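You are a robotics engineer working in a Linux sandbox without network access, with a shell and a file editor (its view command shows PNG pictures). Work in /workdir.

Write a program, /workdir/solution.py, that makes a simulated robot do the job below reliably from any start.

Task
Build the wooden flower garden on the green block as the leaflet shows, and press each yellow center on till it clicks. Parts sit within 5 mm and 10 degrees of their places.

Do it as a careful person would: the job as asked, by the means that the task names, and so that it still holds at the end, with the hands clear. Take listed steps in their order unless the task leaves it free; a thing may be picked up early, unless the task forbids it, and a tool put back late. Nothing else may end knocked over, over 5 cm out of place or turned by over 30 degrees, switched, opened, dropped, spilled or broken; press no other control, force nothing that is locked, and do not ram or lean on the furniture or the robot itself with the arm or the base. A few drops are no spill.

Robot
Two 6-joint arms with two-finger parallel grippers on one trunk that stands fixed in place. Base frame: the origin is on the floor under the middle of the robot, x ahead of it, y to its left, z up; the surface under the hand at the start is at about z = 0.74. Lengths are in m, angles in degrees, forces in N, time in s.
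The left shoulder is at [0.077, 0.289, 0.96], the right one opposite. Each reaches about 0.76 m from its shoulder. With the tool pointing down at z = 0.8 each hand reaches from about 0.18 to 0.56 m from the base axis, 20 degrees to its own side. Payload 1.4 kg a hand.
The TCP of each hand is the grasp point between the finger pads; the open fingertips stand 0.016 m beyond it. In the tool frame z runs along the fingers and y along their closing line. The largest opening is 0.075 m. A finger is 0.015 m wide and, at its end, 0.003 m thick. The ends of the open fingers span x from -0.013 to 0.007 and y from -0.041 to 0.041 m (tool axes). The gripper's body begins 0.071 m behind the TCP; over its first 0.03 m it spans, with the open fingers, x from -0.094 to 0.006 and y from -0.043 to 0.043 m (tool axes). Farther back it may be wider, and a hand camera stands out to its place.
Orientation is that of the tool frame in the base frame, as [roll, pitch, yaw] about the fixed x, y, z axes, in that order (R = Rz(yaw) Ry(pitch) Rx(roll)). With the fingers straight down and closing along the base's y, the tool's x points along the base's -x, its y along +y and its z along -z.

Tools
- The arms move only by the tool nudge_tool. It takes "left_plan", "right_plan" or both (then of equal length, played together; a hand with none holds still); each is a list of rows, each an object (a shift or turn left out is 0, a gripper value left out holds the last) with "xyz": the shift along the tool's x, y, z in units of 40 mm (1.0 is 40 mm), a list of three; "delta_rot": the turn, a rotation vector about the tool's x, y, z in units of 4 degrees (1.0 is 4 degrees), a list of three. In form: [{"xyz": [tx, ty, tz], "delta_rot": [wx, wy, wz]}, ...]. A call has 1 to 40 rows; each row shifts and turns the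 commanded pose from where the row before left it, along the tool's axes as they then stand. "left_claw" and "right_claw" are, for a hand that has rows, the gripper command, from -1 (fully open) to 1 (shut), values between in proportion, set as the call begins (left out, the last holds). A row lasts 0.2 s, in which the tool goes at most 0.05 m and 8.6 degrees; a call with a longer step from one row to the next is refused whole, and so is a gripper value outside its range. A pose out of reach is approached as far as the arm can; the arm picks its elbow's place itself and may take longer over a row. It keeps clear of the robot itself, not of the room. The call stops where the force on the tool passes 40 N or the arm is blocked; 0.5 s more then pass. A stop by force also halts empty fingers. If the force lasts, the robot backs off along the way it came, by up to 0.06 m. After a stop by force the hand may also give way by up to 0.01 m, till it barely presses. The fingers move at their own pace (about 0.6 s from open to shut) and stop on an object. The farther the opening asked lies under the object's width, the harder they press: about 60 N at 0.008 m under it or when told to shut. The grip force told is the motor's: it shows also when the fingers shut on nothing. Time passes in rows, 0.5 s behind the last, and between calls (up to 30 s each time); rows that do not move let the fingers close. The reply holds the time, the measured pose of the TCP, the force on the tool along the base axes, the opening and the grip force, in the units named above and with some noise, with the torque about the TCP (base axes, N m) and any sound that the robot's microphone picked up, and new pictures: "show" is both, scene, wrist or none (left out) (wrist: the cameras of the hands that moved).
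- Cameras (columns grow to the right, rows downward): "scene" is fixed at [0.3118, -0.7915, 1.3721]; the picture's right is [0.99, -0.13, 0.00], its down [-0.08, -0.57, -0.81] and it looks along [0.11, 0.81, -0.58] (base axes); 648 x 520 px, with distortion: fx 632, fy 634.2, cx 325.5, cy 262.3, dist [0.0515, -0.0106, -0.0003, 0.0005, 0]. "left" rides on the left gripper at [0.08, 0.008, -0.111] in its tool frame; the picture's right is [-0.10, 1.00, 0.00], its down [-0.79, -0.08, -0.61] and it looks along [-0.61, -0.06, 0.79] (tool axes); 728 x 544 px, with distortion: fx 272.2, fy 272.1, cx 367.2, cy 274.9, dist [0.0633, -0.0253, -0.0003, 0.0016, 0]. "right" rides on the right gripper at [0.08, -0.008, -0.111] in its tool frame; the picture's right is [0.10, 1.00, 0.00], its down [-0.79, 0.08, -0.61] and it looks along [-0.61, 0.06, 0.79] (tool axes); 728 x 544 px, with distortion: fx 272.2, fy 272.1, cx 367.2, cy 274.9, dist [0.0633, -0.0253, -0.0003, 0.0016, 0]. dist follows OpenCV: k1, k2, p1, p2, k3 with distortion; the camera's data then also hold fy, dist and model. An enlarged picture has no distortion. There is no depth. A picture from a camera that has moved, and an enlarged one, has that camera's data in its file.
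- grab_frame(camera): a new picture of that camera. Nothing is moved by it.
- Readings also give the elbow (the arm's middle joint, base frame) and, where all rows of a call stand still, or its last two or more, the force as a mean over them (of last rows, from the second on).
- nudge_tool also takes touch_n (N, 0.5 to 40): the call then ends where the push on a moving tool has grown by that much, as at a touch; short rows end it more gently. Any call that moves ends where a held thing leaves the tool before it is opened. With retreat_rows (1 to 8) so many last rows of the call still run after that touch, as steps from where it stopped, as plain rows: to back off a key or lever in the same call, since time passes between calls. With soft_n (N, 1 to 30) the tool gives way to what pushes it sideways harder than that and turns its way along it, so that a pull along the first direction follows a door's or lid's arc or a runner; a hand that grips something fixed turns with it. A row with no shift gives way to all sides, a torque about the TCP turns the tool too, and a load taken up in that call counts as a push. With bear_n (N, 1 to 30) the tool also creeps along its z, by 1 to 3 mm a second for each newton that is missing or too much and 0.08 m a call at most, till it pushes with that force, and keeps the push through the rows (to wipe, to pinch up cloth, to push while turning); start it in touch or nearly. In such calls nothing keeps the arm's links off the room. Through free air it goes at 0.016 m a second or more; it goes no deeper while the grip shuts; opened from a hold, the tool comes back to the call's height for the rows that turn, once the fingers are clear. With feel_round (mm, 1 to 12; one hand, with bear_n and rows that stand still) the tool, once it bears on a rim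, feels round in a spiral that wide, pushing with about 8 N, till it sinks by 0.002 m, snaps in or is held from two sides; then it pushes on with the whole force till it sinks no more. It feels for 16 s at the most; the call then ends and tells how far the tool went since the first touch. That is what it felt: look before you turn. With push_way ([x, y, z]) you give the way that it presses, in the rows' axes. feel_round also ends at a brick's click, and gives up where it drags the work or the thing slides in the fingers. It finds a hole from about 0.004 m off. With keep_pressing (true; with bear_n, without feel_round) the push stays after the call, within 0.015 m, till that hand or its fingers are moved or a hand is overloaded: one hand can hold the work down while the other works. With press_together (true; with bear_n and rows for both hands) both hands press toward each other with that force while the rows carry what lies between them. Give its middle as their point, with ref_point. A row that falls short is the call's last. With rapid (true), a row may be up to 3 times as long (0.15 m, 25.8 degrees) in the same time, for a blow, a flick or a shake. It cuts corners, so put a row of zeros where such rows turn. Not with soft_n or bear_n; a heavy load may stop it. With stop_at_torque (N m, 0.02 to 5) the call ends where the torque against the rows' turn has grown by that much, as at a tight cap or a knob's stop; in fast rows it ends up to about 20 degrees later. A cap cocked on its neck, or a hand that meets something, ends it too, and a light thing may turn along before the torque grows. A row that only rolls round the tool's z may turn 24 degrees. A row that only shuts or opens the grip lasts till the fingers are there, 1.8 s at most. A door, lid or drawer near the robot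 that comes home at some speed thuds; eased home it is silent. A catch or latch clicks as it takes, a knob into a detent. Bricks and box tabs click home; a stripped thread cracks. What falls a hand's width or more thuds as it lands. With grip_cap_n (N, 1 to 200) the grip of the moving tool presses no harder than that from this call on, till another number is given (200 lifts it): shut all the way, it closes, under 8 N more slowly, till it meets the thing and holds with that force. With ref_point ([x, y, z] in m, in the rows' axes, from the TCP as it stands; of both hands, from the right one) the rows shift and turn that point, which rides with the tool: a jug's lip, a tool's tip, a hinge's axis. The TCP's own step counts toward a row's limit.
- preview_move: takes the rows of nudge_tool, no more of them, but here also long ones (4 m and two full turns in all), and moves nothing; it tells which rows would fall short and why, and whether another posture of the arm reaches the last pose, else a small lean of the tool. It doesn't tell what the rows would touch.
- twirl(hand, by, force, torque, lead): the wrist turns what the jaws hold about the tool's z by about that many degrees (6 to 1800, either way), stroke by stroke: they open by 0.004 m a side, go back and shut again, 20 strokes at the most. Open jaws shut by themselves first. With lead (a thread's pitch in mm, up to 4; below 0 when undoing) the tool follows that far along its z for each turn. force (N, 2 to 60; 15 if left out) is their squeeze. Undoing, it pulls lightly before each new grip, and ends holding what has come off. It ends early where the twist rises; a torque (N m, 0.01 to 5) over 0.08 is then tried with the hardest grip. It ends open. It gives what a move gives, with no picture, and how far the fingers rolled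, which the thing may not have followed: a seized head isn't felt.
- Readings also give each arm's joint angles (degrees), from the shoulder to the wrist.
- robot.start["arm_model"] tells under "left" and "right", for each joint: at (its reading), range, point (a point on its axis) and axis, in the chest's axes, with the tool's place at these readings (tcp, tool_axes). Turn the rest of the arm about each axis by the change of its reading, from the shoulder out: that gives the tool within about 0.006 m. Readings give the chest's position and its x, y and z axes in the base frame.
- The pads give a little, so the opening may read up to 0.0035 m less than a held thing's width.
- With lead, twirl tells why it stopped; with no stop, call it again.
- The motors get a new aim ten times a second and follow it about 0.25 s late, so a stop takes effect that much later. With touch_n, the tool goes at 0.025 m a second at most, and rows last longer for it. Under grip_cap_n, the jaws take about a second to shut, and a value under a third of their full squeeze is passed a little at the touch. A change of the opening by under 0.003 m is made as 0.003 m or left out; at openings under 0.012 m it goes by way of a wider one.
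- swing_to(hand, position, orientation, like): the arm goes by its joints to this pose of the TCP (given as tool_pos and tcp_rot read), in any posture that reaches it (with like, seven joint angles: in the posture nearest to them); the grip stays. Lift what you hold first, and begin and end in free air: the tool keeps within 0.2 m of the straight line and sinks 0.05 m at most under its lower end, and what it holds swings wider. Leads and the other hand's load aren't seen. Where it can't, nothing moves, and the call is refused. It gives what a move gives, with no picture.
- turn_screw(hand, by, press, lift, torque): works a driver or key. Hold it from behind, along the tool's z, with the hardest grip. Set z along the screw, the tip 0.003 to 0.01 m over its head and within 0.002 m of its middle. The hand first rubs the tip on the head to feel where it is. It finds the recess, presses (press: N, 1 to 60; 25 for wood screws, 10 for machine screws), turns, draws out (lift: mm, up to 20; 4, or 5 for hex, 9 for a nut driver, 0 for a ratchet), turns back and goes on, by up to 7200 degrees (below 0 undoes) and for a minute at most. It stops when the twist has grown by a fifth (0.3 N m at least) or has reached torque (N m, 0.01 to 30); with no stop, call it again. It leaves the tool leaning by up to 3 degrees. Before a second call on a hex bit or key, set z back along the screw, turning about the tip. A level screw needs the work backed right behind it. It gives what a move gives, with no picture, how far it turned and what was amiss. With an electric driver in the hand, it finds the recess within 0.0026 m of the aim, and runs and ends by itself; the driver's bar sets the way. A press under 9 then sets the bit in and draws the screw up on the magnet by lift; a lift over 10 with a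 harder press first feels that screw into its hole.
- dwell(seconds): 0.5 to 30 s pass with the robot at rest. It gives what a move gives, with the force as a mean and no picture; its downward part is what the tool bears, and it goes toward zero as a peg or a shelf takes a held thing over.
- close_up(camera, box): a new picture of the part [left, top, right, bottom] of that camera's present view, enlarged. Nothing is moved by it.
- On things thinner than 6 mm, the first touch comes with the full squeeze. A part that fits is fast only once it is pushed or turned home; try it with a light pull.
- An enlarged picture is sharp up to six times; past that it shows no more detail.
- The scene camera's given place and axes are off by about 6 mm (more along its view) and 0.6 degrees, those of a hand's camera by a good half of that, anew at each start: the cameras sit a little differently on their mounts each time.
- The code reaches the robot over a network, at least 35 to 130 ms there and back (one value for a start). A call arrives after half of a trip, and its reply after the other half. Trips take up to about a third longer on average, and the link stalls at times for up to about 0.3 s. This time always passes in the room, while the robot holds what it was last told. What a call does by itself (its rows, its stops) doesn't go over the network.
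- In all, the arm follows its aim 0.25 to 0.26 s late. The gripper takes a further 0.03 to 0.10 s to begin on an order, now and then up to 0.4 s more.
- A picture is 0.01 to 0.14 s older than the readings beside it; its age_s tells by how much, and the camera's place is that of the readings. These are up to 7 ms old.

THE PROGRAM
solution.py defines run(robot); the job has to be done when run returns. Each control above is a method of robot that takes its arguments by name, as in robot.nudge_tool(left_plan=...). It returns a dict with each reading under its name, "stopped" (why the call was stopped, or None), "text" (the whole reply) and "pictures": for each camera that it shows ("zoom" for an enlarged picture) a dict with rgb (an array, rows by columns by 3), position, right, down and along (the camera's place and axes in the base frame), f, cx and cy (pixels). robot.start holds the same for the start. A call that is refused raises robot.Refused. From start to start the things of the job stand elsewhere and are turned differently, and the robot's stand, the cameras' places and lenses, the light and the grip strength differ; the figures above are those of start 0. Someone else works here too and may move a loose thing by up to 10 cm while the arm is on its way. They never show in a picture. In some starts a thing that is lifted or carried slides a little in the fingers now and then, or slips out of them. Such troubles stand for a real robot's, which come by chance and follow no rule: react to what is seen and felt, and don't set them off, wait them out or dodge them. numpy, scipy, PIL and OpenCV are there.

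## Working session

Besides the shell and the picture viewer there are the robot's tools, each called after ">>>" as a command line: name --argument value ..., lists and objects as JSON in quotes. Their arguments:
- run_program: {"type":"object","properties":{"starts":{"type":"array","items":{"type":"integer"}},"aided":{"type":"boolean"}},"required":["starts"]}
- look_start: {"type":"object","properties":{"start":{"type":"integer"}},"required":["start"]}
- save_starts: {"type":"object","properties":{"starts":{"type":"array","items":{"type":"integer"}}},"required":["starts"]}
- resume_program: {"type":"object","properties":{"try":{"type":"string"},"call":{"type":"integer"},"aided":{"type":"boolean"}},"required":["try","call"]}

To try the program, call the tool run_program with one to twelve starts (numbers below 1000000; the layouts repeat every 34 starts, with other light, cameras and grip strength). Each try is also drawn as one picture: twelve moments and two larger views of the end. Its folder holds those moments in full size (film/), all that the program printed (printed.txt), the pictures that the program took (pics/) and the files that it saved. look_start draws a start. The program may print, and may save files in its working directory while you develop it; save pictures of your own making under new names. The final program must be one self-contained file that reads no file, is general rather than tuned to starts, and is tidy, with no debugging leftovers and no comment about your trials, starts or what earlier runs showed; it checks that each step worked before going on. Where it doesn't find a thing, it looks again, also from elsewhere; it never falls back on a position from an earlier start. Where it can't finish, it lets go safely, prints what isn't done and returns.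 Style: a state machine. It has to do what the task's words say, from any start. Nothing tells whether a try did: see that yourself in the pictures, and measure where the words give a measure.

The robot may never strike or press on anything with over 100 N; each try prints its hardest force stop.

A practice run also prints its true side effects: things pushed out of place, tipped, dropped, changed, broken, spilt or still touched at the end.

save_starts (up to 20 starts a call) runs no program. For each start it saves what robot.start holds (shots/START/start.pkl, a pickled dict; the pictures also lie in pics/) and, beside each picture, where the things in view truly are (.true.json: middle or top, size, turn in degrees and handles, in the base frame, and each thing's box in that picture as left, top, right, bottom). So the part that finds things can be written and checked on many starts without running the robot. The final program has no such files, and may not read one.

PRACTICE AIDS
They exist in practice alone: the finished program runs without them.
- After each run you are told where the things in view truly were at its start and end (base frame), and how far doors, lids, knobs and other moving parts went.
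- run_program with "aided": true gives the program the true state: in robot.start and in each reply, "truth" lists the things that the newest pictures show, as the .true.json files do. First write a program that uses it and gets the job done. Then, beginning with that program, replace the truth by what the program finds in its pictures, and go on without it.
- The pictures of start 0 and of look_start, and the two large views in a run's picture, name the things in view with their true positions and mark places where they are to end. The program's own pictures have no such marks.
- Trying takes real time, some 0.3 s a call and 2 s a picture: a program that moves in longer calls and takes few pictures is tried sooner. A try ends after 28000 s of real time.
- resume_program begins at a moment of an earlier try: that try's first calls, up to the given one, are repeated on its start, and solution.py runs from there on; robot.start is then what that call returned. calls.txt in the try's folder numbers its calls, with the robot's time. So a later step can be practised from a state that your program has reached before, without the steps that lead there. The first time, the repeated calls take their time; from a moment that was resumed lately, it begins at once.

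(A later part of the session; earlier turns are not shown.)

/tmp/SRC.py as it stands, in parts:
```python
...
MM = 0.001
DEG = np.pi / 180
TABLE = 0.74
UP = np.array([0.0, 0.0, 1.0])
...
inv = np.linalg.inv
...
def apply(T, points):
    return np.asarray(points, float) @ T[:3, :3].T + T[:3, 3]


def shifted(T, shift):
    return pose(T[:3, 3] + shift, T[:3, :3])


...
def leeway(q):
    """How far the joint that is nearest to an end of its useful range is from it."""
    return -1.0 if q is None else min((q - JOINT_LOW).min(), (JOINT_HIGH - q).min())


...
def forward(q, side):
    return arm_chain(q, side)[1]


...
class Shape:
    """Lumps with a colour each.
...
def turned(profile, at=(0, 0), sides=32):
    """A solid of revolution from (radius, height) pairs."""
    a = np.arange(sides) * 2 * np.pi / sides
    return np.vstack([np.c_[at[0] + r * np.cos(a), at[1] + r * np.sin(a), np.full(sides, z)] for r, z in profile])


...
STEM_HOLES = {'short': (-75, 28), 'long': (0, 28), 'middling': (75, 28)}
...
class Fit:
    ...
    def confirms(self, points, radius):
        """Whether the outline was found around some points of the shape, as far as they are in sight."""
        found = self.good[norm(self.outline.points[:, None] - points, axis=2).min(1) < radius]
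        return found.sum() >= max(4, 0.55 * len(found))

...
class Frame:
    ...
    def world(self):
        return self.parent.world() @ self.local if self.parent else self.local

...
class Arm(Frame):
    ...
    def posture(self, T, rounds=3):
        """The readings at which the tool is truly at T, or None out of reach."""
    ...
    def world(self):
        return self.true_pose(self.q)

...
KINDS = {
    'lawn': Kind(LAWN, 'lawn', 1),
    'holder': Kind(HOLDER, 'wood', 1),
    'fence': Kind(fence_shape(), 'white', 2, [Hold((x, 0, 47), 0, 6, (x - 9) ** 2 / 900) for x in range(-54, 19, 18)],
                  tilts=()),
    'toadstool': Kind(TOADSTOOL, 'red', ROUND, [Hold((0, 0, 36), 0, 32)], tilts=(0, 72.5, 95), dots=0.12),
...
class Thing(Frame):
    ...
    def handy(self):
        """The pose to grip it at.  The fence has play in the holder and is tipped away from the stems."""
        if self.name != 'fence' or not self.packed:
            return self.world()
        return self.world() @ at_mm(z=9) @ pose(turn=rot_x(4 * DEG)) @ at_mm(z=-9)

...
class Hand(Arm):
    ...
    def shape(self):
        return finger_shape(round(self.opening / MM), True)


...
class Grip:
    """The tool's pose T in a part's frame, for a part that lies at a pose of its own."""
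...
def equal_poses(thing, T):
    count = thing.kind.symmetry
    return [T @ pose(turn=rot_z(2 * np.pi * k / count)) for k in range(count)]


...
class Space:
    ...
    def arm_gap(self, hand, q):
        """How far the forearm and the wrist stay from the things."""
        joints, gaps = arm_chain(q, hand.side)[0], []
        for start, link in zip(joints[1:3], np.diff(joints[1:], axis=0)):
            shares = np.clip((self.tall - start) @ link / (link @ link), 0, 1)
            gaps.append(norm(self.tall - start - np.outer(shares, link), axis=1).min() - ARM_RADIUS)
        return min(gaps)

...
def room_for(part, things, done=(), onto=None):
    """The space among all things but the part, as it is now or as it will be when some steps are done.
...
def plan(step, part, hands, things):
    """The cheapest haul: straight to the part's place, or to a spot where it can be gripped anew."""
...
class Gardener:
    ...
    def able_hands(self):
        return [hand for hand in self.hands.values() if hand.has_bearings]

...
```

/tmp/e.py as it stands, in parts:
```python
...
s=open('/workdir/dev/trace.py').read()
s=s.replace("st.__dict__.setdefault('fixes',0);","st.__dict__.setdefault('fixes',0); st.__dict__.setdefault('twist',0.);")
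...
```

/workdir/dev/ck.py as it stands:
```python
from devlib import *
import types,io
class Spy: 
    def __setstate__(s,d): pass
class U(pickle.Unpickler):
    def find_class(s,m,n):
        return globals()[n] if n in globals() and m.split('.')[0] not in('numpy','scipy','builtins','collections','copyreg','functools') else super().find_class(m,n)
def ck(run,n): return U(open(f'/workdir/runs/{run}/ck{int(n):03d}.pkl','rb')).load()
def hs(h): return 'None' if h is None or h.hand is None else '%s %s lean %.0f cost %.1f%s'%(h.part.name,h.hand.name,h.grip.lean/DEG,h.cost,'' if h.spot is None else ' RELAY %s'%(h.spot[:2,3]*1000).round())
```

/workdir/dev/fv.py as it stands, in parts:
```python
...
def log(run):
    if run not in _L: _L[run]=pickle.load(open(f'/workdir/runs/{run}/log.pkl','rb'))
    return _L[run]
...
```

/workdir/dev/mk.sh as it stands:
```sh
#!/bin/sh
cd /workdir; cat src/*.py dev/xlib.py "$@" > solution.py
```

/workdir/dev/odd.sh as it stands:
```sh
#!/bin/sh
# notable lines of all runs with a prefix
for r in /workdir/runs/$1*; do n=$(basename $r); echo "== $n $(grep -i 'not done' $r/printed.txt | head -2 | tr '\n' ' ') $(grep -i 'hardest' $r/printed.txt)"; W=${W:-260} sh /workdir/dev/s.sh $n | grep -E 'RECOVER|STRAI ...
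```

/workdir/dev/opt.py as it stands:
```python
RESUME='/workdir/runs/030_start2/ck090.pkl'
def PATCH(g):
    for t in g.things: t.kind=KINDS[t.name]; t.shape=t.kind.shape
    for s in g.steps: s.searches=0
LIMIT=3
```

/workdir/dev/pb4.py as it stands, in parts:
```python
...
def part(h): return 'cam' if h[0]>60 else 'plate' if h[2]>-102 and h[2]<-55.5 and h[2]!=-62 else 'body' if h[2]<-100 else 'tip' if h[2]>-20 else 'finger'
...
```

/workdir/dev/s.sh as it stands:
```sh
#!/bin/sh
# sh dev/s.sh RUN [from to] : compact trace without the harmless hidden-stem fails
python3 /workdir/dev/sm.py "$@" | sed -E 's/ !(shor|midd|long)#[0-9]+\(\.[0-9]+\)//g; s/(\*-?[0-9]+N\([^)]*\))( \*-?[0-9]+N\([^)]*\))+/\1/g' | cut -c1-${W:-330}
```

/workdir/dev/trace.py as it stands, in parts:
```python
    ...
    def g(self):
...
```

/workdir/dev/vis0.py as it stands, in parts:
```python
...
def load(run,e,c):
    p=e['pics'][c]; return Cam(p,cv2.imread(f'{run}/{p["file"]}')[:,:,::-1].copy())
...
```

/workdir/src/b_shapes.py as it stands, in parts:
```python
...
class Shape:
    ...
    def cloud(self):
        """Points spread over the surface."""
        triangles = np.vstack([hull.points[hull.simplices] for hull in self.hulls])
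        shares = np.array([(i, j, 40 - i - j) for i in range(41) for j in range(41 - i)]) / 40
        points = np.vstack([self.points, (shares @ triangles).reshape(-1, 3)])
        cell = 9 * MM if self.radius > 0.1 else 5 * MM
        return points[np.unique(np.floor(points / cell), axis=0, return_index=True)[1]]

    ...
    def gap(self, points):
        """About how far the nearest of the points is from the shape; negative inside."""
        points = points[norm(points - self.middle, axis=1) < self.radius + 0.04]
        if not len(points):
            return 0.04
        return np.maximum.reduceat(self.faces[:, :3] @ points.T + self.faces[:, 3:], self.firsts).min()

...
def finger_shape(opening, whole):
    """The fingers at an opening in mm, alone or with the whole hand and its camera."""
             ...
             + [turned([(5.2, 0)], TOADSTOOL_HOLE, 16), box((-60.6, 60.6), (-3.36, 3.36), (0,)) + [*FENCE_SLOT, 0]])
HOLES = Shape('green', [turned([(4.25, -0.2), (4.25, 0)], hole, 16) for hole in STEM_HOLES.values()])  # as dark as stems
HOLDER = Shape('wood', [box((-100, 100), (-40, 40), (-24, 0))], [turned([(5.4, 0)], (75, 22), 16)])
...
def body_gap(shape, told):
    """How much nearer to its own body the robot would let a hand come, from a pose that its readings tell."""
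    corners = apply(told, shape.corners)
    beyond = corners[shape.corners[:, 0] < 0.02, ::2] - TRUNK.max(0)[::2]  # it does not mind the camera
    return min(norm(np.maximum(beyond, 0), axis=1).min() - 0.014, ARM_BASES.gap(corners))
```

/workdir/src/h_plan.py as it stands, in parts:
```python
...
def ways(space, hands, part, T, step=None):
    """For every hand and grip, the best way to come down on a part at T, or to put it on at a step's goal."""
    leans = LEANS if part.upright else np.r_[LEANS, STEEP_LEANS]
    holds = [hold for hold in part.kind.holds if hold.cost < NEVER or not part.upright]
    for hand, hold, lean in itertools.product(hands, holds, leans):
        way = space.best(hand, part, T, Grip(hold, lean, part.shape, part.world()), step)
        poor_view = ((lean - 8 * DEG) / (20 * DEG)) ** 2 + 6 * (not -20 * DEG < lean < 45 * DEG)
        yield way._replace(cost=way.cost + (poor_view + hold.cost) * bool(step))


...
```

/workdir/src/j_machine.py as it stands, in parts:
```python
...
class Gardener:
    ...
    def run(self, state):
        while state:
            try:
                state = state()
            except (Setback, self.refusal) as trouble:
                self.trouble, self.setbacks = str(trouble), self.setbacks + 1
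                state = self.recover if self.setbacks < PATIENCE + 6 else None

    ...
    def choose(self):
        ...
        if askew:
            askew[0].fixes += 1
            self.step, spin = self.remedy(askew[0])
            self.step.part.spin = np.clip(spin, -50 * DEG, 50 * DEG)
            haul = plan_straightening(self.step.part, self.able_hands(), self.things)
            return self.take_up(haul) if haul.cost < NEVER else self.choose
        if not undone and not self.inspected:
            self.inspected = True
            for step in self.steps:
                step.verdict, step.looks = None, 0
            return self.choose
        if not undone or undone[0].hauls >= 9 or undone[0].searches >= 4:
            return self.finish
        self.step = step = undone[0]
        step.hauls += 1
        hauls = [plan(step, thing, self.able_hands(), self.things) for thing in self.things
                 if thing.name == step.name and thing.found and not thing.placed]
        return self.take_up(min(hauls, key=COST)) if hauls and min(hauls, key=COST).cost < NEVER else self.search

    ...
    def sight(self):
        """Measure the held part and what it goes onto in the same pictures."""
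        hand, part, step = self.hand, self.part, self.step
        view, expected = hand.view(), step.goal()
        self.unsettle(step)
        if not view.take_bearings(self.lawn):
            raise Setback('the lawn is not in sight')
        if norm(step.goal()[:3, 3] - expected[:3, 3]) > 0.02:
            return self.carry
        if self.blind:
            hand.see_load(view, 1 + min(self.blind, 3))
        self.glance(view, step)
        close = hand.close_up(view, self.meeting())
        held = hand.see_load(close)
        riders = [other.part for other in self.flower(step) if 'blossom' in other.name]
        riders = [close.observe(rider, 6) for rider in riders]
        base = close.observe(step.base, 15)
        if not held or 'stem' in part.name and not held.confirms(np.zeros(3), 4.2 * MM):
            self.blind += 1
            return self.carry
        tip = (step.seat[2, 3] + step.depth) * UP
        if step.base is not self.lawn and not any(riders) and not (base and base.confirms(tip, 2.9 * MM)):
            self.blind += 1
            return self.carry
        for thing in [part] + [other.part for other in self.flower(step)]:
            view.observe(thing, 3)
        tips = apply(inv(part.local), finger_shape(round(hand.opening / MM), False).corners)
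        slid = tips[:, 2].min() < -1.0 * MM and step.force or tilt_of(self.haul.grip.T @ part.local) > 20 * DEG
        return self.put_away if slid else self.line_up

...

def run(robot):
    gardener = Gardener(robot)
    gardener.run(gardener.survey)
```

View /workdir/dev/t1.png

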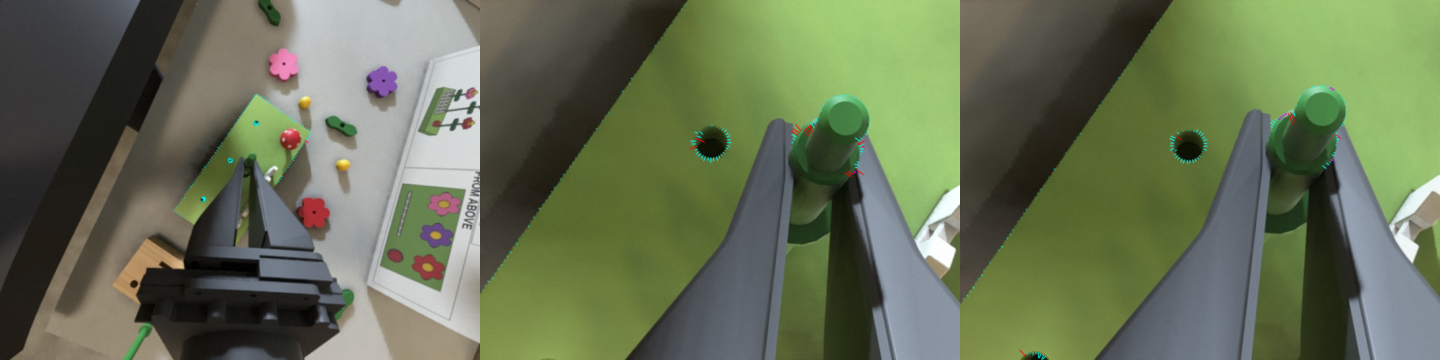

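```bash
cd /workdir; export OMP_NUM_THREADS=1; python3 - <<'E'
import pickle
L=pickle.load(open('/workdir/runs/031_start2/log.pkl','rb')); print(L[50]['stopped'], [l[:300] for l in L[50]['text'].split('\n') if 'reach' in l or 'stop' in l], L[50]['left_joint angles'], len(L[50]['kw']['left_plan']), L[49]['left_joint angles'])
E
sed -n '/^APPROACH @48/,/^RECOVER/p' runs/031_start2/trace.txt | cut -c1-150; sed -n '/^def inverse/,/^def leeway/p' src/a_geometry.py
```

```text
None ["left hand out of reach, approached as far as the arm can: row 17 (row 17: the arm would meet the robot's body; short by 0.008 m and 1.0 degrees)"] [67.6, 53.6, 0.0, 72.8, 71.6, 97.1, -18.9] 18 [-22.2, -15.2, 0.0, 103.1, 77.5, 84.1, -21.1]
APPROACH @48 t304 long stem left lean 63 x-11 cost 16.0
    @50 t318 off [244.2 6.8 809.5] F [-1.0 3.9 -0.8] op 26.0 sq 0 STOP 
RECOVER @50 t318 the hand ran into something
def inverse(T, side):
    """Joint angles for a tool pose with the elbow up, or None out of reach."""
    R = T[:3, :3]
    root = T[:3, 3] - R @ [HAND_OFFSET, 0, HAND] - shoulder(side)
    swing = np.arctan2(root[1], root[0])
    M = rot_z(-swing) @ R
    pitch = np.arctan2(M[0, 2], M[2, 2]) % (2 * np.pi)
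    out = np.hypot(root[0], root[1]) - HEEL - WRIST * np.sin(pitch)
    high = root[2] - WRIST * np.cos(pitch)
    k = (out ** 2 + high ** 2 - UPPER_ARM ** 2 - FOREARM ** 2) / (2 * UPPER_ARM * FOREARM)
    if abs(k) > 1:
        return None
    bend = np.arccos(k)
    lift = np.arctan2(out, high) - np.arctan2(FOREARM * np.sin(bend), UPPER_ARM + FOREARM * np.cos(bend))
    return np.array([side * swing, lift, bend + ELBOW_BEND, pitch - lift - bend - ELBOW_BEND,
                     np.pi / 2 - side * np.arcsin(M[1, 2]), side * np.arctan2(M[1, 0], M[1, 1])])
```

```bash
cd /workdir; export OMP_NUM_THREADS=1; cat > /tmp/e1.py <<'E'
from dev.ed import *
sub(H,"""        yield way._replace(cost=way.cost + (poor_view""","""        poor_view += 10 * ('stem' in part.name and lean < -30 * DEG)  # its foot would be out of sight
        yield way._replace(cost=way.cost + (poor_view""")
sub(J,"if not held or 'stem' in part.name and not held.confirms(np.zeros(3), 4.2 * MM):","if not held or 'stem' in part.name and self.blind < 3 and not held.confirms(np.zeros(3), 4.2 * MM):")
sub(B,"""HOLES = Shape('green', [turned([(4.25, -0.2), (4.25, 0)], hole, 16) for hole in STEM_HOLES.values()])  # as dark as stems""","""# The lawn's holes are as dark as the stems.
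HOLES = Shape('green', [turned([(4.25, -0.2), (4.25, 0)], hole, 16) for hole in STEM_HOLES.values()])""")
E
python3 /tmp/e1.py; cat >> dev/drop.py <<'E'
PLANS={0:{'toadstool':.3,'pink blossom':.4},2:{'long stem':.4,'leaf':.3},6:{'middling stem':.8,'red blossom':.6},31:{'short stem':.35,'center':.3},32:{'long stem':.3,'purple blossom':.5},33:{'middling stem':.4,'leaf':.5}}
E
echo "LIMIT=99" > dev/opt.py; sh dev/mk.sh dev/trace.py dev/opt.py;  timeout 500 python3 dev/mock.py 2 2>&1 | tail -3 | cut -c1-200; sh dev/mk.sh dev/trace.py dev/opt.py dev/drop.py
```

```text
Not done: the center on the long stem is not on.
calls 308 sim 595 real 137
[('lon', 0, 28, -18), ('mid', 75, 28, -18), ('sho', -75, 28, -18), ('fen', -35, -34, -18), ('pin', -75, 28, 67), ('pur', 1, 28, 132), ('red', 75, 28, 97), ('toa', 76, -31, -18), ('lea', -75, 28, 25), 
```

```bash
cd /workdir; cat > /tmp/e1.py <<'E'
from dev.ed import *
cut(J,"        for step in self.steps:\n            if step.verdict != 'good':\n                fault","\n\ndef run(robot)","""        faults = {'Not put on': [step for step in self.steps if not step.part],
                  'Askew': [step for step in self.steps if step.part and step.verdict == 'askew'],
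                  'Put on but not checked': [step for step in self.steps if step.part and not step.verdict]}
        for fault, steps in faults.items():
            if steps:
                print(f'{fault}:', ', '.join(step.name for step in steps))
""")
E
python3 /tmp/e1.py; tail -20 src/j_machine.py; sed -i "s/grep -i 'not done'/grep -E '^(Not put|Askew|Put on)'/" dev/odd.sh; sh dev/mk.sh dev/trace.py dev/opt.py dev/drop.py
```

```text
        if hand.load:
            return self.carry if self.setbacks < PATIENCE else self.let_go
        hand.view().review()
        return self.choose

    def finish(self):
        for hand in self.hands.values():
            self.hand = hand
            hand.park()
        faults = {'Not put on': [step for step in self.steps if not step.part],
                  'Askew': [step for step in self.steps if step.part and step.verdict == 'askew'],
                  'Put on but not checked': [step for step in self.steps if step.part and not step.verdict]}
        for fault, steps in faults.items():
            if steps:
                print(f'{fault}:', ', '.join(step.name for step in steps))


def run(robot):
    gardener = Gardener(robot)
    gardener.run(gardener.survey)
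```

>>> run_program --starts '[0,2,6,31,32,33]' --aided true

```text
start 0: the program ran to its end; ended at 810 s after 463 calls; force stops 0; side effects: none; picture: runs/032_start0/film.png
truly, at the start (base frame, m): lawn block middle [0.384, -0.113, 0.753], turned -87.0 degrees; short stem middle [0.4, -0.345, 0.797], turned -149.0 degrees; leaf pair middle [0.567, 0.13, 0.744], turned 92.0 degrees; pink blossom middle [0.516, 0.21, 0.744], turned -164.0 degrees; long stem middle [0.443, -0.319, 0.83], turned -149.0 degrees; leaf pair middle [0.378, 0.168, 0.744], turned 109.0 degrees; purple blossom middle [0.292, 0.086, 0.744], turned -86.0 degrees; middling stem middle [0.358, -0.371, 0.812], turned -149.0 degrees; leaf pair middle [0.558, -0.055, 0.744], turned 23.0 degrees; red blossom middle [0.527, -0.13, 0.744], turned 14.0 degrees; picket fence middle [0.356, -0.321, 0.776], turned -149.0 degrees; wooden toadstool middle [0.552, -0.23, 0.766], turned -2.0 degrees; flower center middle [0.268, -0.034, 0.748], turned 86.0 degrees; flower center middle [0.497, -0.029, 0.748], turned 60.0 degrees; flower center middle [0.324, 0.145, 0.748], turned 16.0 degrees; stem block middle [0.367, -0.34, 0.752], turned -149.0 degrees
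truly, at the end (base frame, m): lawn block middle [0.384, -0.113, 0.753], turned -87.0 degrees; short stem middle [0.408, -0.036, 0.799], turned -120.0 degrees; leaf pair middle [0.412, -0.111, 0.86], turned 93.0 degrees; pink blossom middle [0.408, -0.036, 0.837], turned 153.0 degrees; long stem middle [0.412, -0.111, 0.832], turned -118.0 degrees; leaf pair middle [0.408, -0.036, 0.795], turned 93.0 degrees; purple blossom middle [0.412, -0.111, 0.902], turned -147.0 degrees; middling stem middle [0.415, -0.186, 0.814], turned -115.0 degrees; leaf pair middle [0.416, -0.186, 0.825], turned 93.0 degrees; red blossom middle [0.416, -0.186, 0.867], turned -27.0 degrees; picket fence middle [0.347, -0.079, 0.778], turned -87.0 degrees; wooden toadstool middle [0.357, -0.19, 0.774], turned -1.0 degrees; flower center middle [0.408, -0.036, 0.851], turned 18.0 degrees; flower center middle [0.412, -0.111, 0.916], turned 8.0 degrees; flower center middle [0.416, -0.186, 0.881], turned -27.0 degrees; stem block middle [0.367, -0.34, 0.752], turned -149.0 degrees

start 2: the program ran to its end; ended at 193 s after 79 calls; force stops 0; side effects: none; picture: runs/032_start2/film.png
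truly, at the start (base frame, m): lawn block middle [0.339, -0.107, 0.753], turned 78.0 degrees; short stem middle [0.349, -0.348, 0.797], turned 167.0 degrees; leaf pair middle [0.272, 0.177, 0.744], turned -33.0 degrees; pink blossom middle [0.333, 0.095, 0.744], turned 175.0 degrees; long stem middle [0.398, -0.359, 0.83], turned 167.0 degrees; leaf pair middle [0.469, 0.035, 0.744], turned -5.0 degrees; purple blossom middle [0.508, 0.139, 0.744], turned -9.0 degrees; middling stem middle [0.3, -0.337, 0.812], turned 167.0 degrees; leaf pair middle [0.572, -0.25, 0.744], turned -111.0 degrees; red blossom middle [0.477, -0.125, 0.744], turned 140.0 degrees; picket fence middle [0.334, -0.3, 0.776], turned 167.0 degrees; wooden toadstool middle [0.475, -0.267, 0.766], turned -6.0 degrees; flower center middle [0.393, 0.047, 0.748], turned 43.0 degrees; flower center middle [0.272, 0.261, 0.748], turned -152.0 degrees; flower center middle [0.496, -0.029, 0.748], turned 4.0 degrees; stem block middle [0.329, -0.321, 0.752], turned 167.0 degrees
truly, at the end (base frame, m): lawn block middle [0.339, -0.107, 0.753], turned 78.0 degrees; short stem middle [0.349, -0.347, 0.797], turned 168.0 degrees; leaf pair middle [0.272, 0.177, 0.744], turned -33.0 degrees; pink blossom middle [0.333, 0.095, 0.744], turned 175.0 degrees; long stem middle [0.318, -0.251, 0.746], turned 90.0 degrees; leaf pair middle [0.469, 0.035, 0.744], turned -5.0 degrees; purple blossom middle [0.508, 0.139, 0.744], turned -9.0 degrees; middling stem middle [0.301, -0.336, 0.812], turned 168.0 degrees; leaf pair middle [0.572, -0.25, 0.744], turned -111.0 degrees; red blossom middle [0.477, -0.125, 0.744], turned 140.0 degrees; picket fence middle [0.366, -0.149, 0.778], turned -102.0 degrees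; wooden toadstool middle [0.385, -0.039, 0.774], turned 33.0 degrees; flower center middle [0.393, 0.047, 0.748], turned 43.0 degrees; flower center middle [0.272, 0.261, 0.748], turned -152.0 degrees; flower center middle [0.496, -0.029, 0.748], turned 4.0 degrees; worn pad middle [0.25, 0.345, 0.744], turned 180.0 degrees
Not put on: long stem, middling stem, short stem, leaf, leaf, leaf, pink blossom, red blossom, purple blossom, center, center, center

start 6: the program ran to its end; ended at 1383 s after 675 calls; force stops 0; side effects: none; picture: runs/032_start6/film.png
truly, at the start (base frame, m): lawn block middle [0.324, -0.187, 0.753], turned 105.0 degrees; short stem middle [0.403, -0.426, 0.797], turned -176.0 degrees; leaf pair middle [0.327, 0.067, 0.744], turned 145.0 degrees; pink blossom middle [0.448, 0.195, 0.744], turned 94.0 degrees; long stem middle [0.453, -0.423, 0.83], turned -176.0 degrees; leaf pair middle [0.533, 0.049, 0.744], turned 32.0 degrees; purple blossom middle [0.406, -0.013, 0.744], turned -164.0 degrees; middling stem middle [0.353, -0.429, 0.812], turned -176.0 degrees; leaf pair middle [0.542, -0.152, 0.744], turned -20.0 degrees; red blossom middle [0.457, -0.12, 0.744], turned -7.0 degrees; picket fence middle [0.375, -0.384, 0.776], turned -176.0 degrees; wooden toadstool middle [0.452, -0.268, 0.766], turned 38.0 degrees; flower center middle [0.369, 0.199, 0.748], turned 67.0 degrees; flower center middle [0.458, 0.065, 0.748], turned 17.0 degrees; flower center middle [0.496, -0.06, 0.748], turned 168.0 degrees; worn pad middle [0.3, 0.295, 0.744], turned 180.0 degrees
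truly, at the end (base frame, m): lawn block middle [0.324, -0.187, 0.753], turned 105.0 degrees; short stem middle [0.316, -0.267, 0.799], turned -120.0 degrees; leaf pair middle [0.316, -0.267, 0.795], turned 105.0 degrees; pink blossom middle [0.317, -0.267, 0.837], turned 45.0 degrees; long stem middle [0.297, -0.194, 0.832], turned -118.0 degrees; leaf pair middle [0.297, -0.194, 0.86], turned -75.0 degrees; purple blossom middle [0.406, -0.013, 0.744], turned -164.0 degrees; middling stem middle [0.277, -0.122, 0.814], turned 40.0 degrees; leaf pair middle [0.277, -0.122, 0.825], turned -75.0 degrees; red blossom middle [0.251, 0.066, 0.765], turned 139.0 degrees; picket fence middle [0.366, -0.211, 0.778], turned 105.0 degrees; wooden toadstool middle [0.333, -0.105, 0.774], turned 96.0 degrees; flower center middle [0.369, 0.199, 0.748], turned 67.0 degrees; flower center middle [0.458, 0.065, 0.748], turned 17.0 degrees; flower center middle [0.496, -0.06, 0.748], turned 168.0 degrees; new pad middle [0.32, 0.39, 0.744], turned 180.0 degrees
Not put on: red blossom, purple blossom, center, center, center

start 31: the program ran to its end; ended at 521 s after 216 calls; force stops 0; side effects: none; picture: runs/032_start31/film.png
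truly, at the start (base frame, m): lawn block middle [0.282, -0.101, 0.753], turned -116.0 degrees; short stem middle [0.33, -0.348, 0.797], turned -164.0 degrees; leaf pair middle [0.218, 0.15, 0.744], turned -73.0 degrees; pink blossom middle [0.385, 0.145, 0.744], turned 75.0 degrees; long stem middle [0.378, -0.334, 0.83], turned -164.0 degrees; leaf pair middle [0.284, 0.209, 0.744], turned 109.0 degrees; purple blossom middle [0.292, 0.103, 0.744], turned -49.0 degrees; middling stem middle [0.282, -0.362, 0.812], turned -164.0 degrees; leaf pair middle [0.448, -0.122, 0.744], turned 0.0 degrees; red blossom middle [0.463, -0.001, 0.744], turned 59.0 degrees; picket fence middle [0.293, -0.312, 0.776], turned -164.0 degrees; wooden toadstool middle [0.416, -0.227, 0.766], turned 10.0 degrees; flower center middle [0.252, 0.274, 0.748], turned -171.0 degrees; flower center middle [0.432, 0.079, 0.748], turned 46.0 degrees; flower center middle [0.488, 0.177, 0.748], turned -62.0 degrees; stem block middle [0.3, -0.334, 0.752], turned -164.0 degrees
truly, at the end (base frame, m): lawn block middle [0.282, -0.101, 0.753], turned -116.0 degrees; short stem middle [0.372, -0.262, 0.792], turned -152.0 degrees; leaf pair middle [0.218, 0.15, 0.744], turned -73.0 degrees; pink blossom middle [0.385, 0.145, 0.744], turned 75.0 degrees; long stem middle [0.309, -0.111, 0.832], turned -130.0 degrees; leaf pair middle [0.284, 0.209, 0.744], turned 109.0 degrees; purple blossom middle [0.292, 0.103, 0.744], turned -49.0 degrees; middling stem middle [0.274, -0.18, 0.814], turned -118.0 degrees; leaf pair middle [0.448, -0.122, 0.744], turned 0.0 degrees; red blossom middle [0.463, -0.001, 0.744], turned 59.0 degrees; picket fence middle [0.266, -0.053, 0.778], turned -116.0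 degrees; wooden toadstool middle [0.221, -0.155, 0.774], turned 13.0 degrees; flower center middle [0.252, 0.274, 0.748], turned -171.0 degrees; flower center middle [0.432, 0.079, 0.748], turned 46.0 degrees; flower center middle [0.488, 0.177, 0.748], turned -62.0 degrees; stem block middle [0.299, -0.334, 0.752], turned -164.0 degrees
Not put on: short stem, leaf, leaf, leaf, pink blossom, red blossom, purple blossom, center, center, center

start 32: the program ran to its end; ended at 1126 s after 698 calls; force stops 0; side effects: none; picture: runs/032_start32/film.png
truly, at the start (base frame, m): lawn block middle [0.345, -0.172, 0.753], turned -86.0 degrees; short stem middle [0.432, -0.416, 0.797], turned -176.0 degrees; leaf pair middle [0.367, 0.045, 0.744], turned 12.0 degrees; pink blossom middle [0.337, 0.185, 0.744], turned -179.0 degrees; long stem middle [0.482, -0.412, 0.83], turned -176.0 degrees; leaf pair middle [0.47, -0.077, 0.744], turned 110.0 degrees; purple blossom middle [0.214, -0.01, 0.744], turned 85.0 degrees; middling stem middle [0.382, -0.42, 0.812], turned -176.0 degrees; leaf pair middle [0.345, -0.504, 0.744], turned 29.0 degrees; red blossom middle [0.497, 0.066, 0.744], turned -21.0 degrees; picket fence middle [0.404, -0.374, 0.776], turned -176.0 degrees; wooden toadstool middle [0.265, -0.338, 0.766], turned 67.0 degrees; flower center middle [0.222, -0.286, 0.748], turned 95.0 degrees; flower center middle [0.348, 0.126, 0.748], turned 126.0 degrees; flower center middle [0.492, -0.207, 0.748], turned -134.0 degrees; stem block middle [0.406, -0.396, 0.752], turned -176.0 degrees
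truly, at the end (base frame, m): lawn block middle [0.345, -0.172, 0.753], turned -86.0 degrees; short stem middle [0.368, -0.095, 0.799], turned -145.0 degrees; leaf pair middle [0.378, -0.245, 0.825], turned -86.0 degrees; pink blossom middle [0.368, -0.095, 0.837], turned -146.0 degrees; long stem middle [0.373, -0.171, 0.832], turned 48.0 degrees; leaf pair middle [0.373, -0.171, 0.86], turned 94.0 degrees; purple blossom middle [0.373, -0.17, 0.902], turned 154.0 degrees; middling stem middle [0.378, -0.245, 0.814], turned -160.0 degrees; leaf pair middle [0.368, -0.095, 0.795], turned 94.0 degrees; red blossom middle [0.378, -0.245, 0.867], turned 34.0 degrees; picket fence middle [0.308, -0.14, 0.778], turned -86.0 degrees; wooden toadstool middle [0.32, -0.25, 0.774], turned 79.0 degrees; flower center middle [0.373, -0.171, 0.916], turned 62.0 degrees; flower center middle [0.368, -0.095, 0.851], turned 76.0 degrees; flower center middle [0.378, -0.245, 0.881], turned 139.0 degrees; new pad middle [0.27, 0.34, 0.744], turned 180.0 degrees

start 33: the program ran to its end; ended at 334 s after 129 calls; force stops 0; side effects: none; picture: runs/032_start33/film.png
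truly, at the start (base frame, m): lawn block middle [0.314, -0.039, 0.753], turned -90.0 degrees; short stem middle [0.436, -0.309, 0.797], turned -174.0 degrees; leaf pair middle [0.412, 0.147, 0.744], turned 165.0 degrees; pink blossom middle [0.5, 0.28, 0.744], turned 96.0 degrees; long stem middle [0.485, -0.304, 0.83], turned -174.0 degrees; leaf pair middle [0.355, 0.22, 0.744], turned -110.0 degrees; purple blossom middle [0.548, 0.143, 0.744], turned -98.0 degrees; middling stem middle [0.386, -0.315, 0.812], turned -174.0 degrees; leaf pair middle [0.225, -0.197, 0.744], turned 175.0 degrees; red blossom middle [0.418, -0.024, 0.744], turned 162.0 degrees; picket fence middle [0.406, -0.268, 0.776], turned -174.0 degrees; wooden toadstool middle [0.338, -0.378, 0.766], turned 66.0 degrees; flower center middle [0.51, -0.011, 0.748], turned -3.0 degrees; flower center middle [0.443, 0.071, 0.748], turned 160.0 degrees; flower center middle [0.208, 0.024, 0.748], turned 27.0 degrees; stem block middle [0.408, -0.29, 0.752], turned -174.0 degrees
truly, at the end (base frame, m): lawn block middle [0.314, -0.039, 0.753], turned -90.0 degrees; short stem middle [0.436, -0.309, 0.797], turned -174.0 degrees; leaf pair middle [0.412, 0.147, 0.744], turned 165.0 degrees; pink blossom middle [0.5, 0.28, 0.744], turned 96.0 degrees; long stem middle [0.342, -0.04, 0.832], turned -133.0 degrees; leaf pair middle [0.355, 0.22, 0.744], turned -110.0 degrees; purple blossom middle [0.548, 0.143, 0.744], turned -98.0 degrees; middling stem middle [0.379, -0.131, 0.747], turned -10.0 degrees; leaf pair middle [0.225, -0.197, 0.744], turned 175.0 degrees; red blossom middle [0.418, -0.024, 0.744], turned 162.0 degrees; picket fence middle [0.278, -0.005, 0.778], turned -90.0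 degrees; wooden toadstool middle [0.283, -0.116, 0.774], turned 172.0 degrees; flower center middle [0.51, -0.011, 0.748], turned -3.0 degrees; flower center middle [0.443, 0.071, 0.748], turned 160.0 degrees; flower center middle [0.208, 0.024, 0.748], turned 27.0 degrees; worn pad middle [0.25, 0.395, 0.744], turned 180.0 degrees
Not put on: middling stem, short stem, leaf, leaf, leaf, pink blossom, red blossom, purple blossom, center, center, center
```

```bash
cd /workdir; export OMP_NUM_THREADS=1; for s in 2 31 33; do echo == $s; W=250 sh dev/s.sh 032_start$s | sed -n '/slipped/,$p'; done; echo == 6;  W=250 sh dev/s.sh 032_start6 | sed -n '/slipped/,$p' | grep -v "^@[0-9]* leaf"; for s in 0 32; do echo == $s;  W=250 sh dev/s.sh 032_start$s | grep -A2 slipped; done
```

```text
== 2
@53 long stem R 15 x-3 c0.3: <RECOVER @65 the long stem has slipped out of the fingers> <SEARCH @68> <SEARCH @72> <SEARCH @74> <SEARCH @76> <FINISH @78 t188>
== 31
@132 short stem R 8 x-1 c0.4: <RECOVER @144 the short stem has slipped out of the fingers> <SEARCH @147>
@164 short stem R 72 x-12 c29.6: <SEARCH @165> <SEARCH @181>
@197 short stem R 41 x-8 c15.0: <SEARCH @199> <FINISH @215 t517>
== 33
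@83 middling stem R 15 x-3 c0.3: <RECOVER @95 the middling stem has slipped out of the fingers> <SEARCH @98> <SEARCH @115> <SEARCH @121> <SEARCH @126> <FINISH @128 t328>
== 6
@261 middling stem R 8 x-1 c0.3: <RECOVER @279 the middling stem has slipped out of the fingers>
@281 middling stem L -108 x11 c20.7 RELAY: <SET_DOWN @292>
@298 middling stem L 54 x-10 c14.0: S@308 (1.1,-0.7 t0)>-0 {1/0}
@338 short stem R 8 x-1 c0.5: S@355 (-0.3,0.4 t0)>1 {1/-0}
@540 pink blossom L 22 c4.8 RELAY: <SET_DOWN @548>
@554 pink blossom R 8 c0.6: !pink#557(.36) <RECOVER @557 the pink blossom cannot be made out> <SEARCH @559>
@561 pink blossom R 8 c0.7: !pink#563(.38) <RECOVER @563 the pink blossom cannot be made out> <SEARCH @565>
@567 pink blossom R 8 c0.9: S@579 (0.0,1.6 t0)>-0 {1/-1 1/-1 -0/-0}
@595 red blossom R 8 c0.8: <RECOVER @605 the red blossom has slipped out of the fingers> <SEARCH @608> <SEARCH @625> <SEARCH @641> <SEARCH @657> <FINISH @673 t1380>
== 0
@55 toadstool R 22 x-4 c1.8: <RECOVER @65 the toadstool has slipped out of the fingers>
@68 toadstool R 142 x-8 c22.3 RELAY: !toad#71(.10)
@71 toadstool R 15 x-3 c1.2: !toad#73(.21) S@79 (-0.2,-1.6 t0)>-0 {0/0}
--
@271 pink blossom L 29 c1.3: <RECOVER @281 the pink blossom has slipped out of the fingers>
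@284 pink blossom L 29 c1.4: S@293 (0.1,0.1 t0)>0 {1/0 -0/-1 0/-0}
@305 red blossom R 15 c2.4: S@314 (0.6,0.2 t0)>-0 {0/0 1/-1 -0/-0}
== 32
@76 long stem R 22 x-4 c0.7: <RECOVER @88 the long stem has slipped out of the fingers>
@91 long stem R 142 x-8 c29.5 RELAY:
@93 long stem R 142 x-8 c26.8 RELAY: <SET_DOWN @102> !lawn#102(.00)
--
@522 purple blossom R -8 x0 c4.2: <RECOVER @532 the purple blossom has slipped out of the fingers>
@535 purple blossom R -8 x0 c4.2: S@544 (1.0,-0.4 t0)>18X S@560 (1.1,-0.4 t0)>-0 {0/1 -0/0 -0/-0}
@576 center R 15 x-3 c1.6: S@585 (-0.8,-1.3 t1)>9X S@599 (0.8,0.2 t1)>3 *13N(-1,2) {1/0 0/-0 -0/0 0/1}
```

```bash
cd /workdir; export OMP_NUM_THREADS=1; W=330 sh dev/s.sh 032_start6 | sed -n '1,5p'; cat > dev/np2.py <<'E'
# why no pick: np2.py RUN N name
from ck import *
run,n,name=sys.argv[1:4]; g=ck(run,n); L=pickle.load(open(f'/workdir/runs/{run}/log.pkl','rb'))
for t in g.things: t.kind=KINDS[t.name]; t.shape=t.kind.shape
tr=[(m,t['centre'],t['yaw'],t['tilt']) for m,e in enumerate(L) for t in e.get('truth') or [] if t['name']==name and m<=int(n)+3]; print('truth',tr[-1])
part=[t for t in g.things if t.name==name and not t.placed][0]; step=[s for s in g.steps if s.name==name][0]
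print(part.found,len(part.eyes),(apply(part.world(),part.shape.middle)*1000).round(),'axis',part.world()[:3,2].round(2))
hand=g.hands['right']; sp=room_for(part,g.things)
for hold in part.kind.holds:
  for lean in (-108,-90,90,108):
    gr=Grip(hold,lean*DEG,part.shape,part.world())
    T=min((s@gr.T for s in equal_poses(part,part.handy())),key=lambda T:T[2,2]); sh=finger_shape(round(gr.wide/MM),True)
    q=hand.posture(T,1)
    if leeway(q)>-10*DEG:
        near=min((sh.gap(apply(inv(T),t.cloud())),t.name) for t in g.things if t.found and t is not part)
        print(hold.pads[2],lean,(T[:3,3]*1000).round(),'h %.1f'%((apply(T,sh.corners)[:,2].min()-TABLE)/MM),'lee %.0f'%(leeway(q)/DEG),'body %.0f arm %.0f gap %.0f'%(body_gap(sh,forward(q,1))/MM,sp.arm_gap(hand,q)/MM,min(sp.gap(sh,shifted(T,u*UP),TABLE) for u in(0,.02,.045,.067))/MM),near[1])
print(hs(plan(step,part,g.able_hands(),g.things)))
E
python3 dev/np2.py 032_start2 76 'long stem'; python3 dev/np2.py 032_start33 126 'middling stem'; grep -n "def finger_shape" -A22 src/b_shapes.py
```

```text
@10 fence R 8 x17 c2.1: S@21 (-1.1,1.4 t0)>18X S@40 (-0.5,1.8 t0)>18X S@69 (-1.7,-0.1 t0)>1 {0/1}
@93 toadstool R 8 x-1 c0.9: !toad#98(.02) <RECOVER @98 the toadstool is no longer there> <SEARCH @100>
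@103 toadstool R -56 x10 c11.4 RELAY: <SEARCH @104>
@106 toadstool R -90 x12 c16.2 RELAY: !toad#108(.10) !toad#113(.49) <SET_DOWN @116> !toad#117(.22)
truth (79, [0.318, -0.251, 0.746], 90.0, 88)
True 6 [ 321.00 -252.00  747.00] axis [-1.00  0.04  0.03]
132 -108 [ 276.00 -252.00  759.00] h 0.9 lee 39 body 83 arm 44 gap -2 holder
132 -90 [ 273.00 -251.00  758.00] h 0.7 lee 20 body 36 arm 29 gap -2 holder
92 -108 [ 316.00 -254.00  759.00] h 1.4 lee 37 body 123 arm 59 gap 6 lawn
92 -90 [ 313.00 -253.00  758.00] h 1.2 lee 30 body 76 arm 45 gap 6 holder
long stem right lean 15 cost 1000.2
truth (129, [0.379, -0.131, 0.747], -10.0, 87)
True 2 [ 389.00 -130.00  747.00] axis [ 0.14  0.99  0.04]
97 -108 [ 392.00 -103.00  759.00] h 2.3 lee 1 body 161 arm 85 gap -3 lawn
97 -90 [ 393.00 -100.00  759.00] h 2.1 lee -5 body 165 arm 58 gap -2 lawn
97 90 [ 393.00 -100.00  759.00] h 2.0 lee 48 body 180 arm -6 gap -2 lawn
97 108 [ 392.00 -103.00  759.00] h 1.9 lee 44 body 174 arm 31 gap -2 lawn
57 -108 [ 387.00 -143.00  759.00] h 2.4 lee 8 body 154 arm 64 gap -1 lawn
57 -90 [ 387.00 -140.00  759.00] h 2.1 lee 1 body 158 arm 95 gap -1 lawn
57 90 [ 387.00 -140.00  759.00] h 2.1 lee 52 body 173 arm 17 gap -2 lawn
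57 108 [ 387.00 -143.00  759.00] h 2.0 lee 38 body 168 arm 66 gap -1 lawn
middling stem right lean 8 cost 1000.2
120:def finger_shape(opening, whole):
121-    """The fingers at an opening in mm, alone or with the whole hand and its camera."""
122-    def lump(cuts, side):
123-        return [(x, side * (opening / 2 + y), z) for z, *sizes in cuts for x in sizes[:2] for y in sizes[2:]]
124-
125-    pieces = (FINGER_CUTS[:3], FINGER_CUTS[2:4], FINGER_CUTS[3:])
126-    lumps = [lump(cuts, side) for side in (1, -1) for cuts in pieces]
127-    if opening < 12:  # all is black in the slit between them
128-        lumps.append([(x, y * opening / 2, z) for z, *sizes in FINGER_CUTS[1:4] for x in sizes[:2] for y in (-1, 1)])
129-    if whole:
130-        wide = opening / 2 + 25
131-        lumps += [box((-94, 8), (-wide, wide), (-72, -56)), box((-94, 6), (-41, 41), (-101, -71)),
132-                  box((-100, -12), (-32, 32), (-260, -101)), box((-12, 85), (-16, 16), (-132, -114)),
133-                  [(x, y, z) for x, z in ((70, -119), (90, -103), (83, -136), (103, -120)) for y in (-25, 25)]]
134-    return Shape('dark', lumps)
135-
136-
137-STEM_HOLES = {'short': (-75, 28), 'long': (0, 28), 'middling': (75, 28)}
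138-STEM_HEIGHTS = {'short': 103, 'long': 168, 'middling': 133}
139-TOADSTOOL_HOLE, FENCE_SLOT = (76, -31), (-35, -35)
140-HOLDER_PLACES = {'fence': (0, -22), 'long stem': (-75, 22), 'short stem': (-25, 22), 'middling stem': (25, 22)}
141-
142-LAWN = Shape('lawn', [box((-115, 115), (-55, 55), (-26, 0))],
```

```bash
cd /workdir; export OMP_NUM_THREADS=1; python3 - <<'E'
import pickle
L=pickle.load(open('/workdir/runs/032_start6/log.pkl','rb'))
for n in (547,554,556,557,563,570):
    print(n,[(t['centre'],t['yaw'],t['tilt']) for t in L[n].get('truth') or [] if 'pink' in t['name']])
L=pickle.load(open('/workdir/runs/032_start31/log.pkl','rb'))
print([(n,t['centre'],t['yaw'],t['tilt']) for n in (165,199) for t in L[n].get('truth') or [] if 'short' in t['name']])
E
sed -n '/^APPROACH @554/,/^RECOVER/p' runs/032_start6/trace.txt | cut -c1-140; rm -f dev/t1.png; python3 dev/fv.py 032_start6:557 032_start6:563 032_start31:165 | cut -c1-100
```

```text
547 [([0.449, 0.196, 0.79], 94.0, 0)]
554 [([0.4, -0.007, 0.753], 59.0, 0)]
556 [([0.4, -0.007, 0.753], 59.0, 0)]
557 [([0.4, -0.007, 0.753], 59.0, 0)]
563 [([0.4, -0.007, 0.753], 59.0, 0)]
570 [([0.4, -0.007, 0.753], 59.0, 0)]
[(165, [0.372, -0.262, 0.792], -152.0, 0), (199, [0.372, -0.262, 0.792], -152.0, 0)]
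APPROACH @554 t1032 pink blossom right lean 8 x-0 cost 0.6
    #556 fit lawn f272 sup 1.00 n15 d[-0.6 -0.1 0.2 0.0 0.1 0.1] s[0.15 0.27 0.42 0.10 0.11 0.15]
    #556 FAIL pink blossom f272 sup 0.48 n46 d[3.1 2.0 0.1 0.0 0.0 -0.5] s[0.48 0.52 0.59 0.24 0.24 1.30]
    #556 FAIL pink blossom f272 sup 0.51 n50 d[3.2 2.0 0.1 0.0 -0.0 -0.4] s[0.50 0.57 0.66 0.28 0.28 1.36]
    #557 FAIL pink blossom f1422 sup 0.36 n158 d[2.5 3.4 0.0 -0.0 0.0 0.8] s[0.29 0.39 0.55 0.28 0.28 1.03]
RECOVER @557 t1042 the pink blossom cannot be made out
032_start6:557 pink blossom sup 0.31 n133 [ 3.01  3.72  0.09  0.01  0.00 -0.44]
032_start6:563 pink blossom sup 0.36 n189 [-5.97 -2.86  2.85  0.65  0.04  0.90]
032_start31:165 lawn sup 0.93 n104 [ 0.94 -0.65  0.15 -0.00 -0.14  0.09]
032_start31:165 short stem sup 0.00 n0 [ -8.22   3.59  -3.04 -11.49   9.82  -1.21]
```

View /workdir/dev/t1.png

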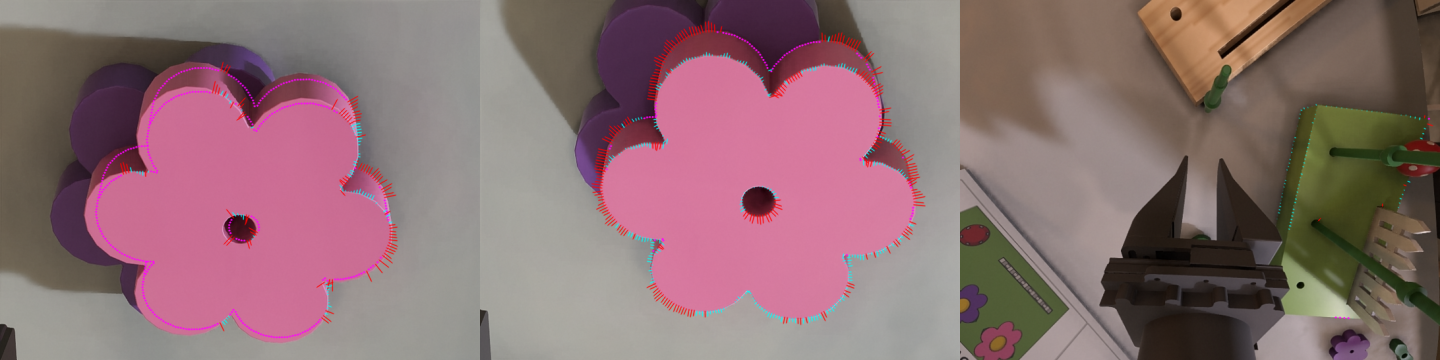

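```bash
cd /workdir; export OMP_NUM_THREADS=1; grep -A1 "^CHOOSE" runs/032_start6/trace.txt | grep -v '^--' | paste - - | awk '{print $2,$4}' | tr '\n' ' '; echo; for f in runs/02[79]*/trace.txt runs/03[02]*/trace.txt; do echo -n "$(basename $(dirname $f) | cut -c3,10-):$(grep -A1 '^CHOOSE' $f | grep -c '^ .*[#P?].*\.\|^ *\.')/$(grep -c '^CHOOSE' $f) "; done
```

```text
@10 ################ @10 ################ @10 ################ @10 ################ @10 ################ @10 ################ @10 ################ @10 ################ @10 ################ @10 ################ @93 #####P########## @100 #####P###.###### @103 #####P########## @104 #####P###.###### @106 #####P########## @122 #####P########## @125 #####P###?###### @127 #####P###?###### @142 #####P########## @192 #####P###P###### @261 ##P##P###P###### @281 ##P?#P###P###### @298 ##P##P###P###### @338 ##PP#P###P###### @368 ##PPPP###P###### @380 ##PPPP###P###### @381 ##PPPP###P###### @406 ##PPPP###PP##### @456 ##PPPP#.#PPP#### @540 ##PPPP#.#PPPP### @554 ##PPPP#.#PPPP### @559 ##PPPP..#PPPP### @561 ##PPPP#.#PPPP### @565 ##PPPP..#PPPP### @567 ##PPPP#.#PPPP### @595 ##PPPPP.#PPPP### @608 ##PPPPP?.PPPP### @625 ##PPPPP#.PPPP### @641 ##PPPPP#.PPPP### @657 ##PPPPP#.PPPP### @673 ##PPPPP#.PPPP### 
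713:0/32 716:0/33 717:0/26 718:1/35 719:0/32 730:0/34 920:0/30 922:0/36 923:0/31 924:0/31 926:0/33 927:0/31 928:0/30 929:0/31 00:0/14 02:1/16 05:9/30 06:3/20 07:0/34 09:0/33 20:0/34 22:1/17 231:3/21 232:0/35 233:1/18 26:15/41 
```

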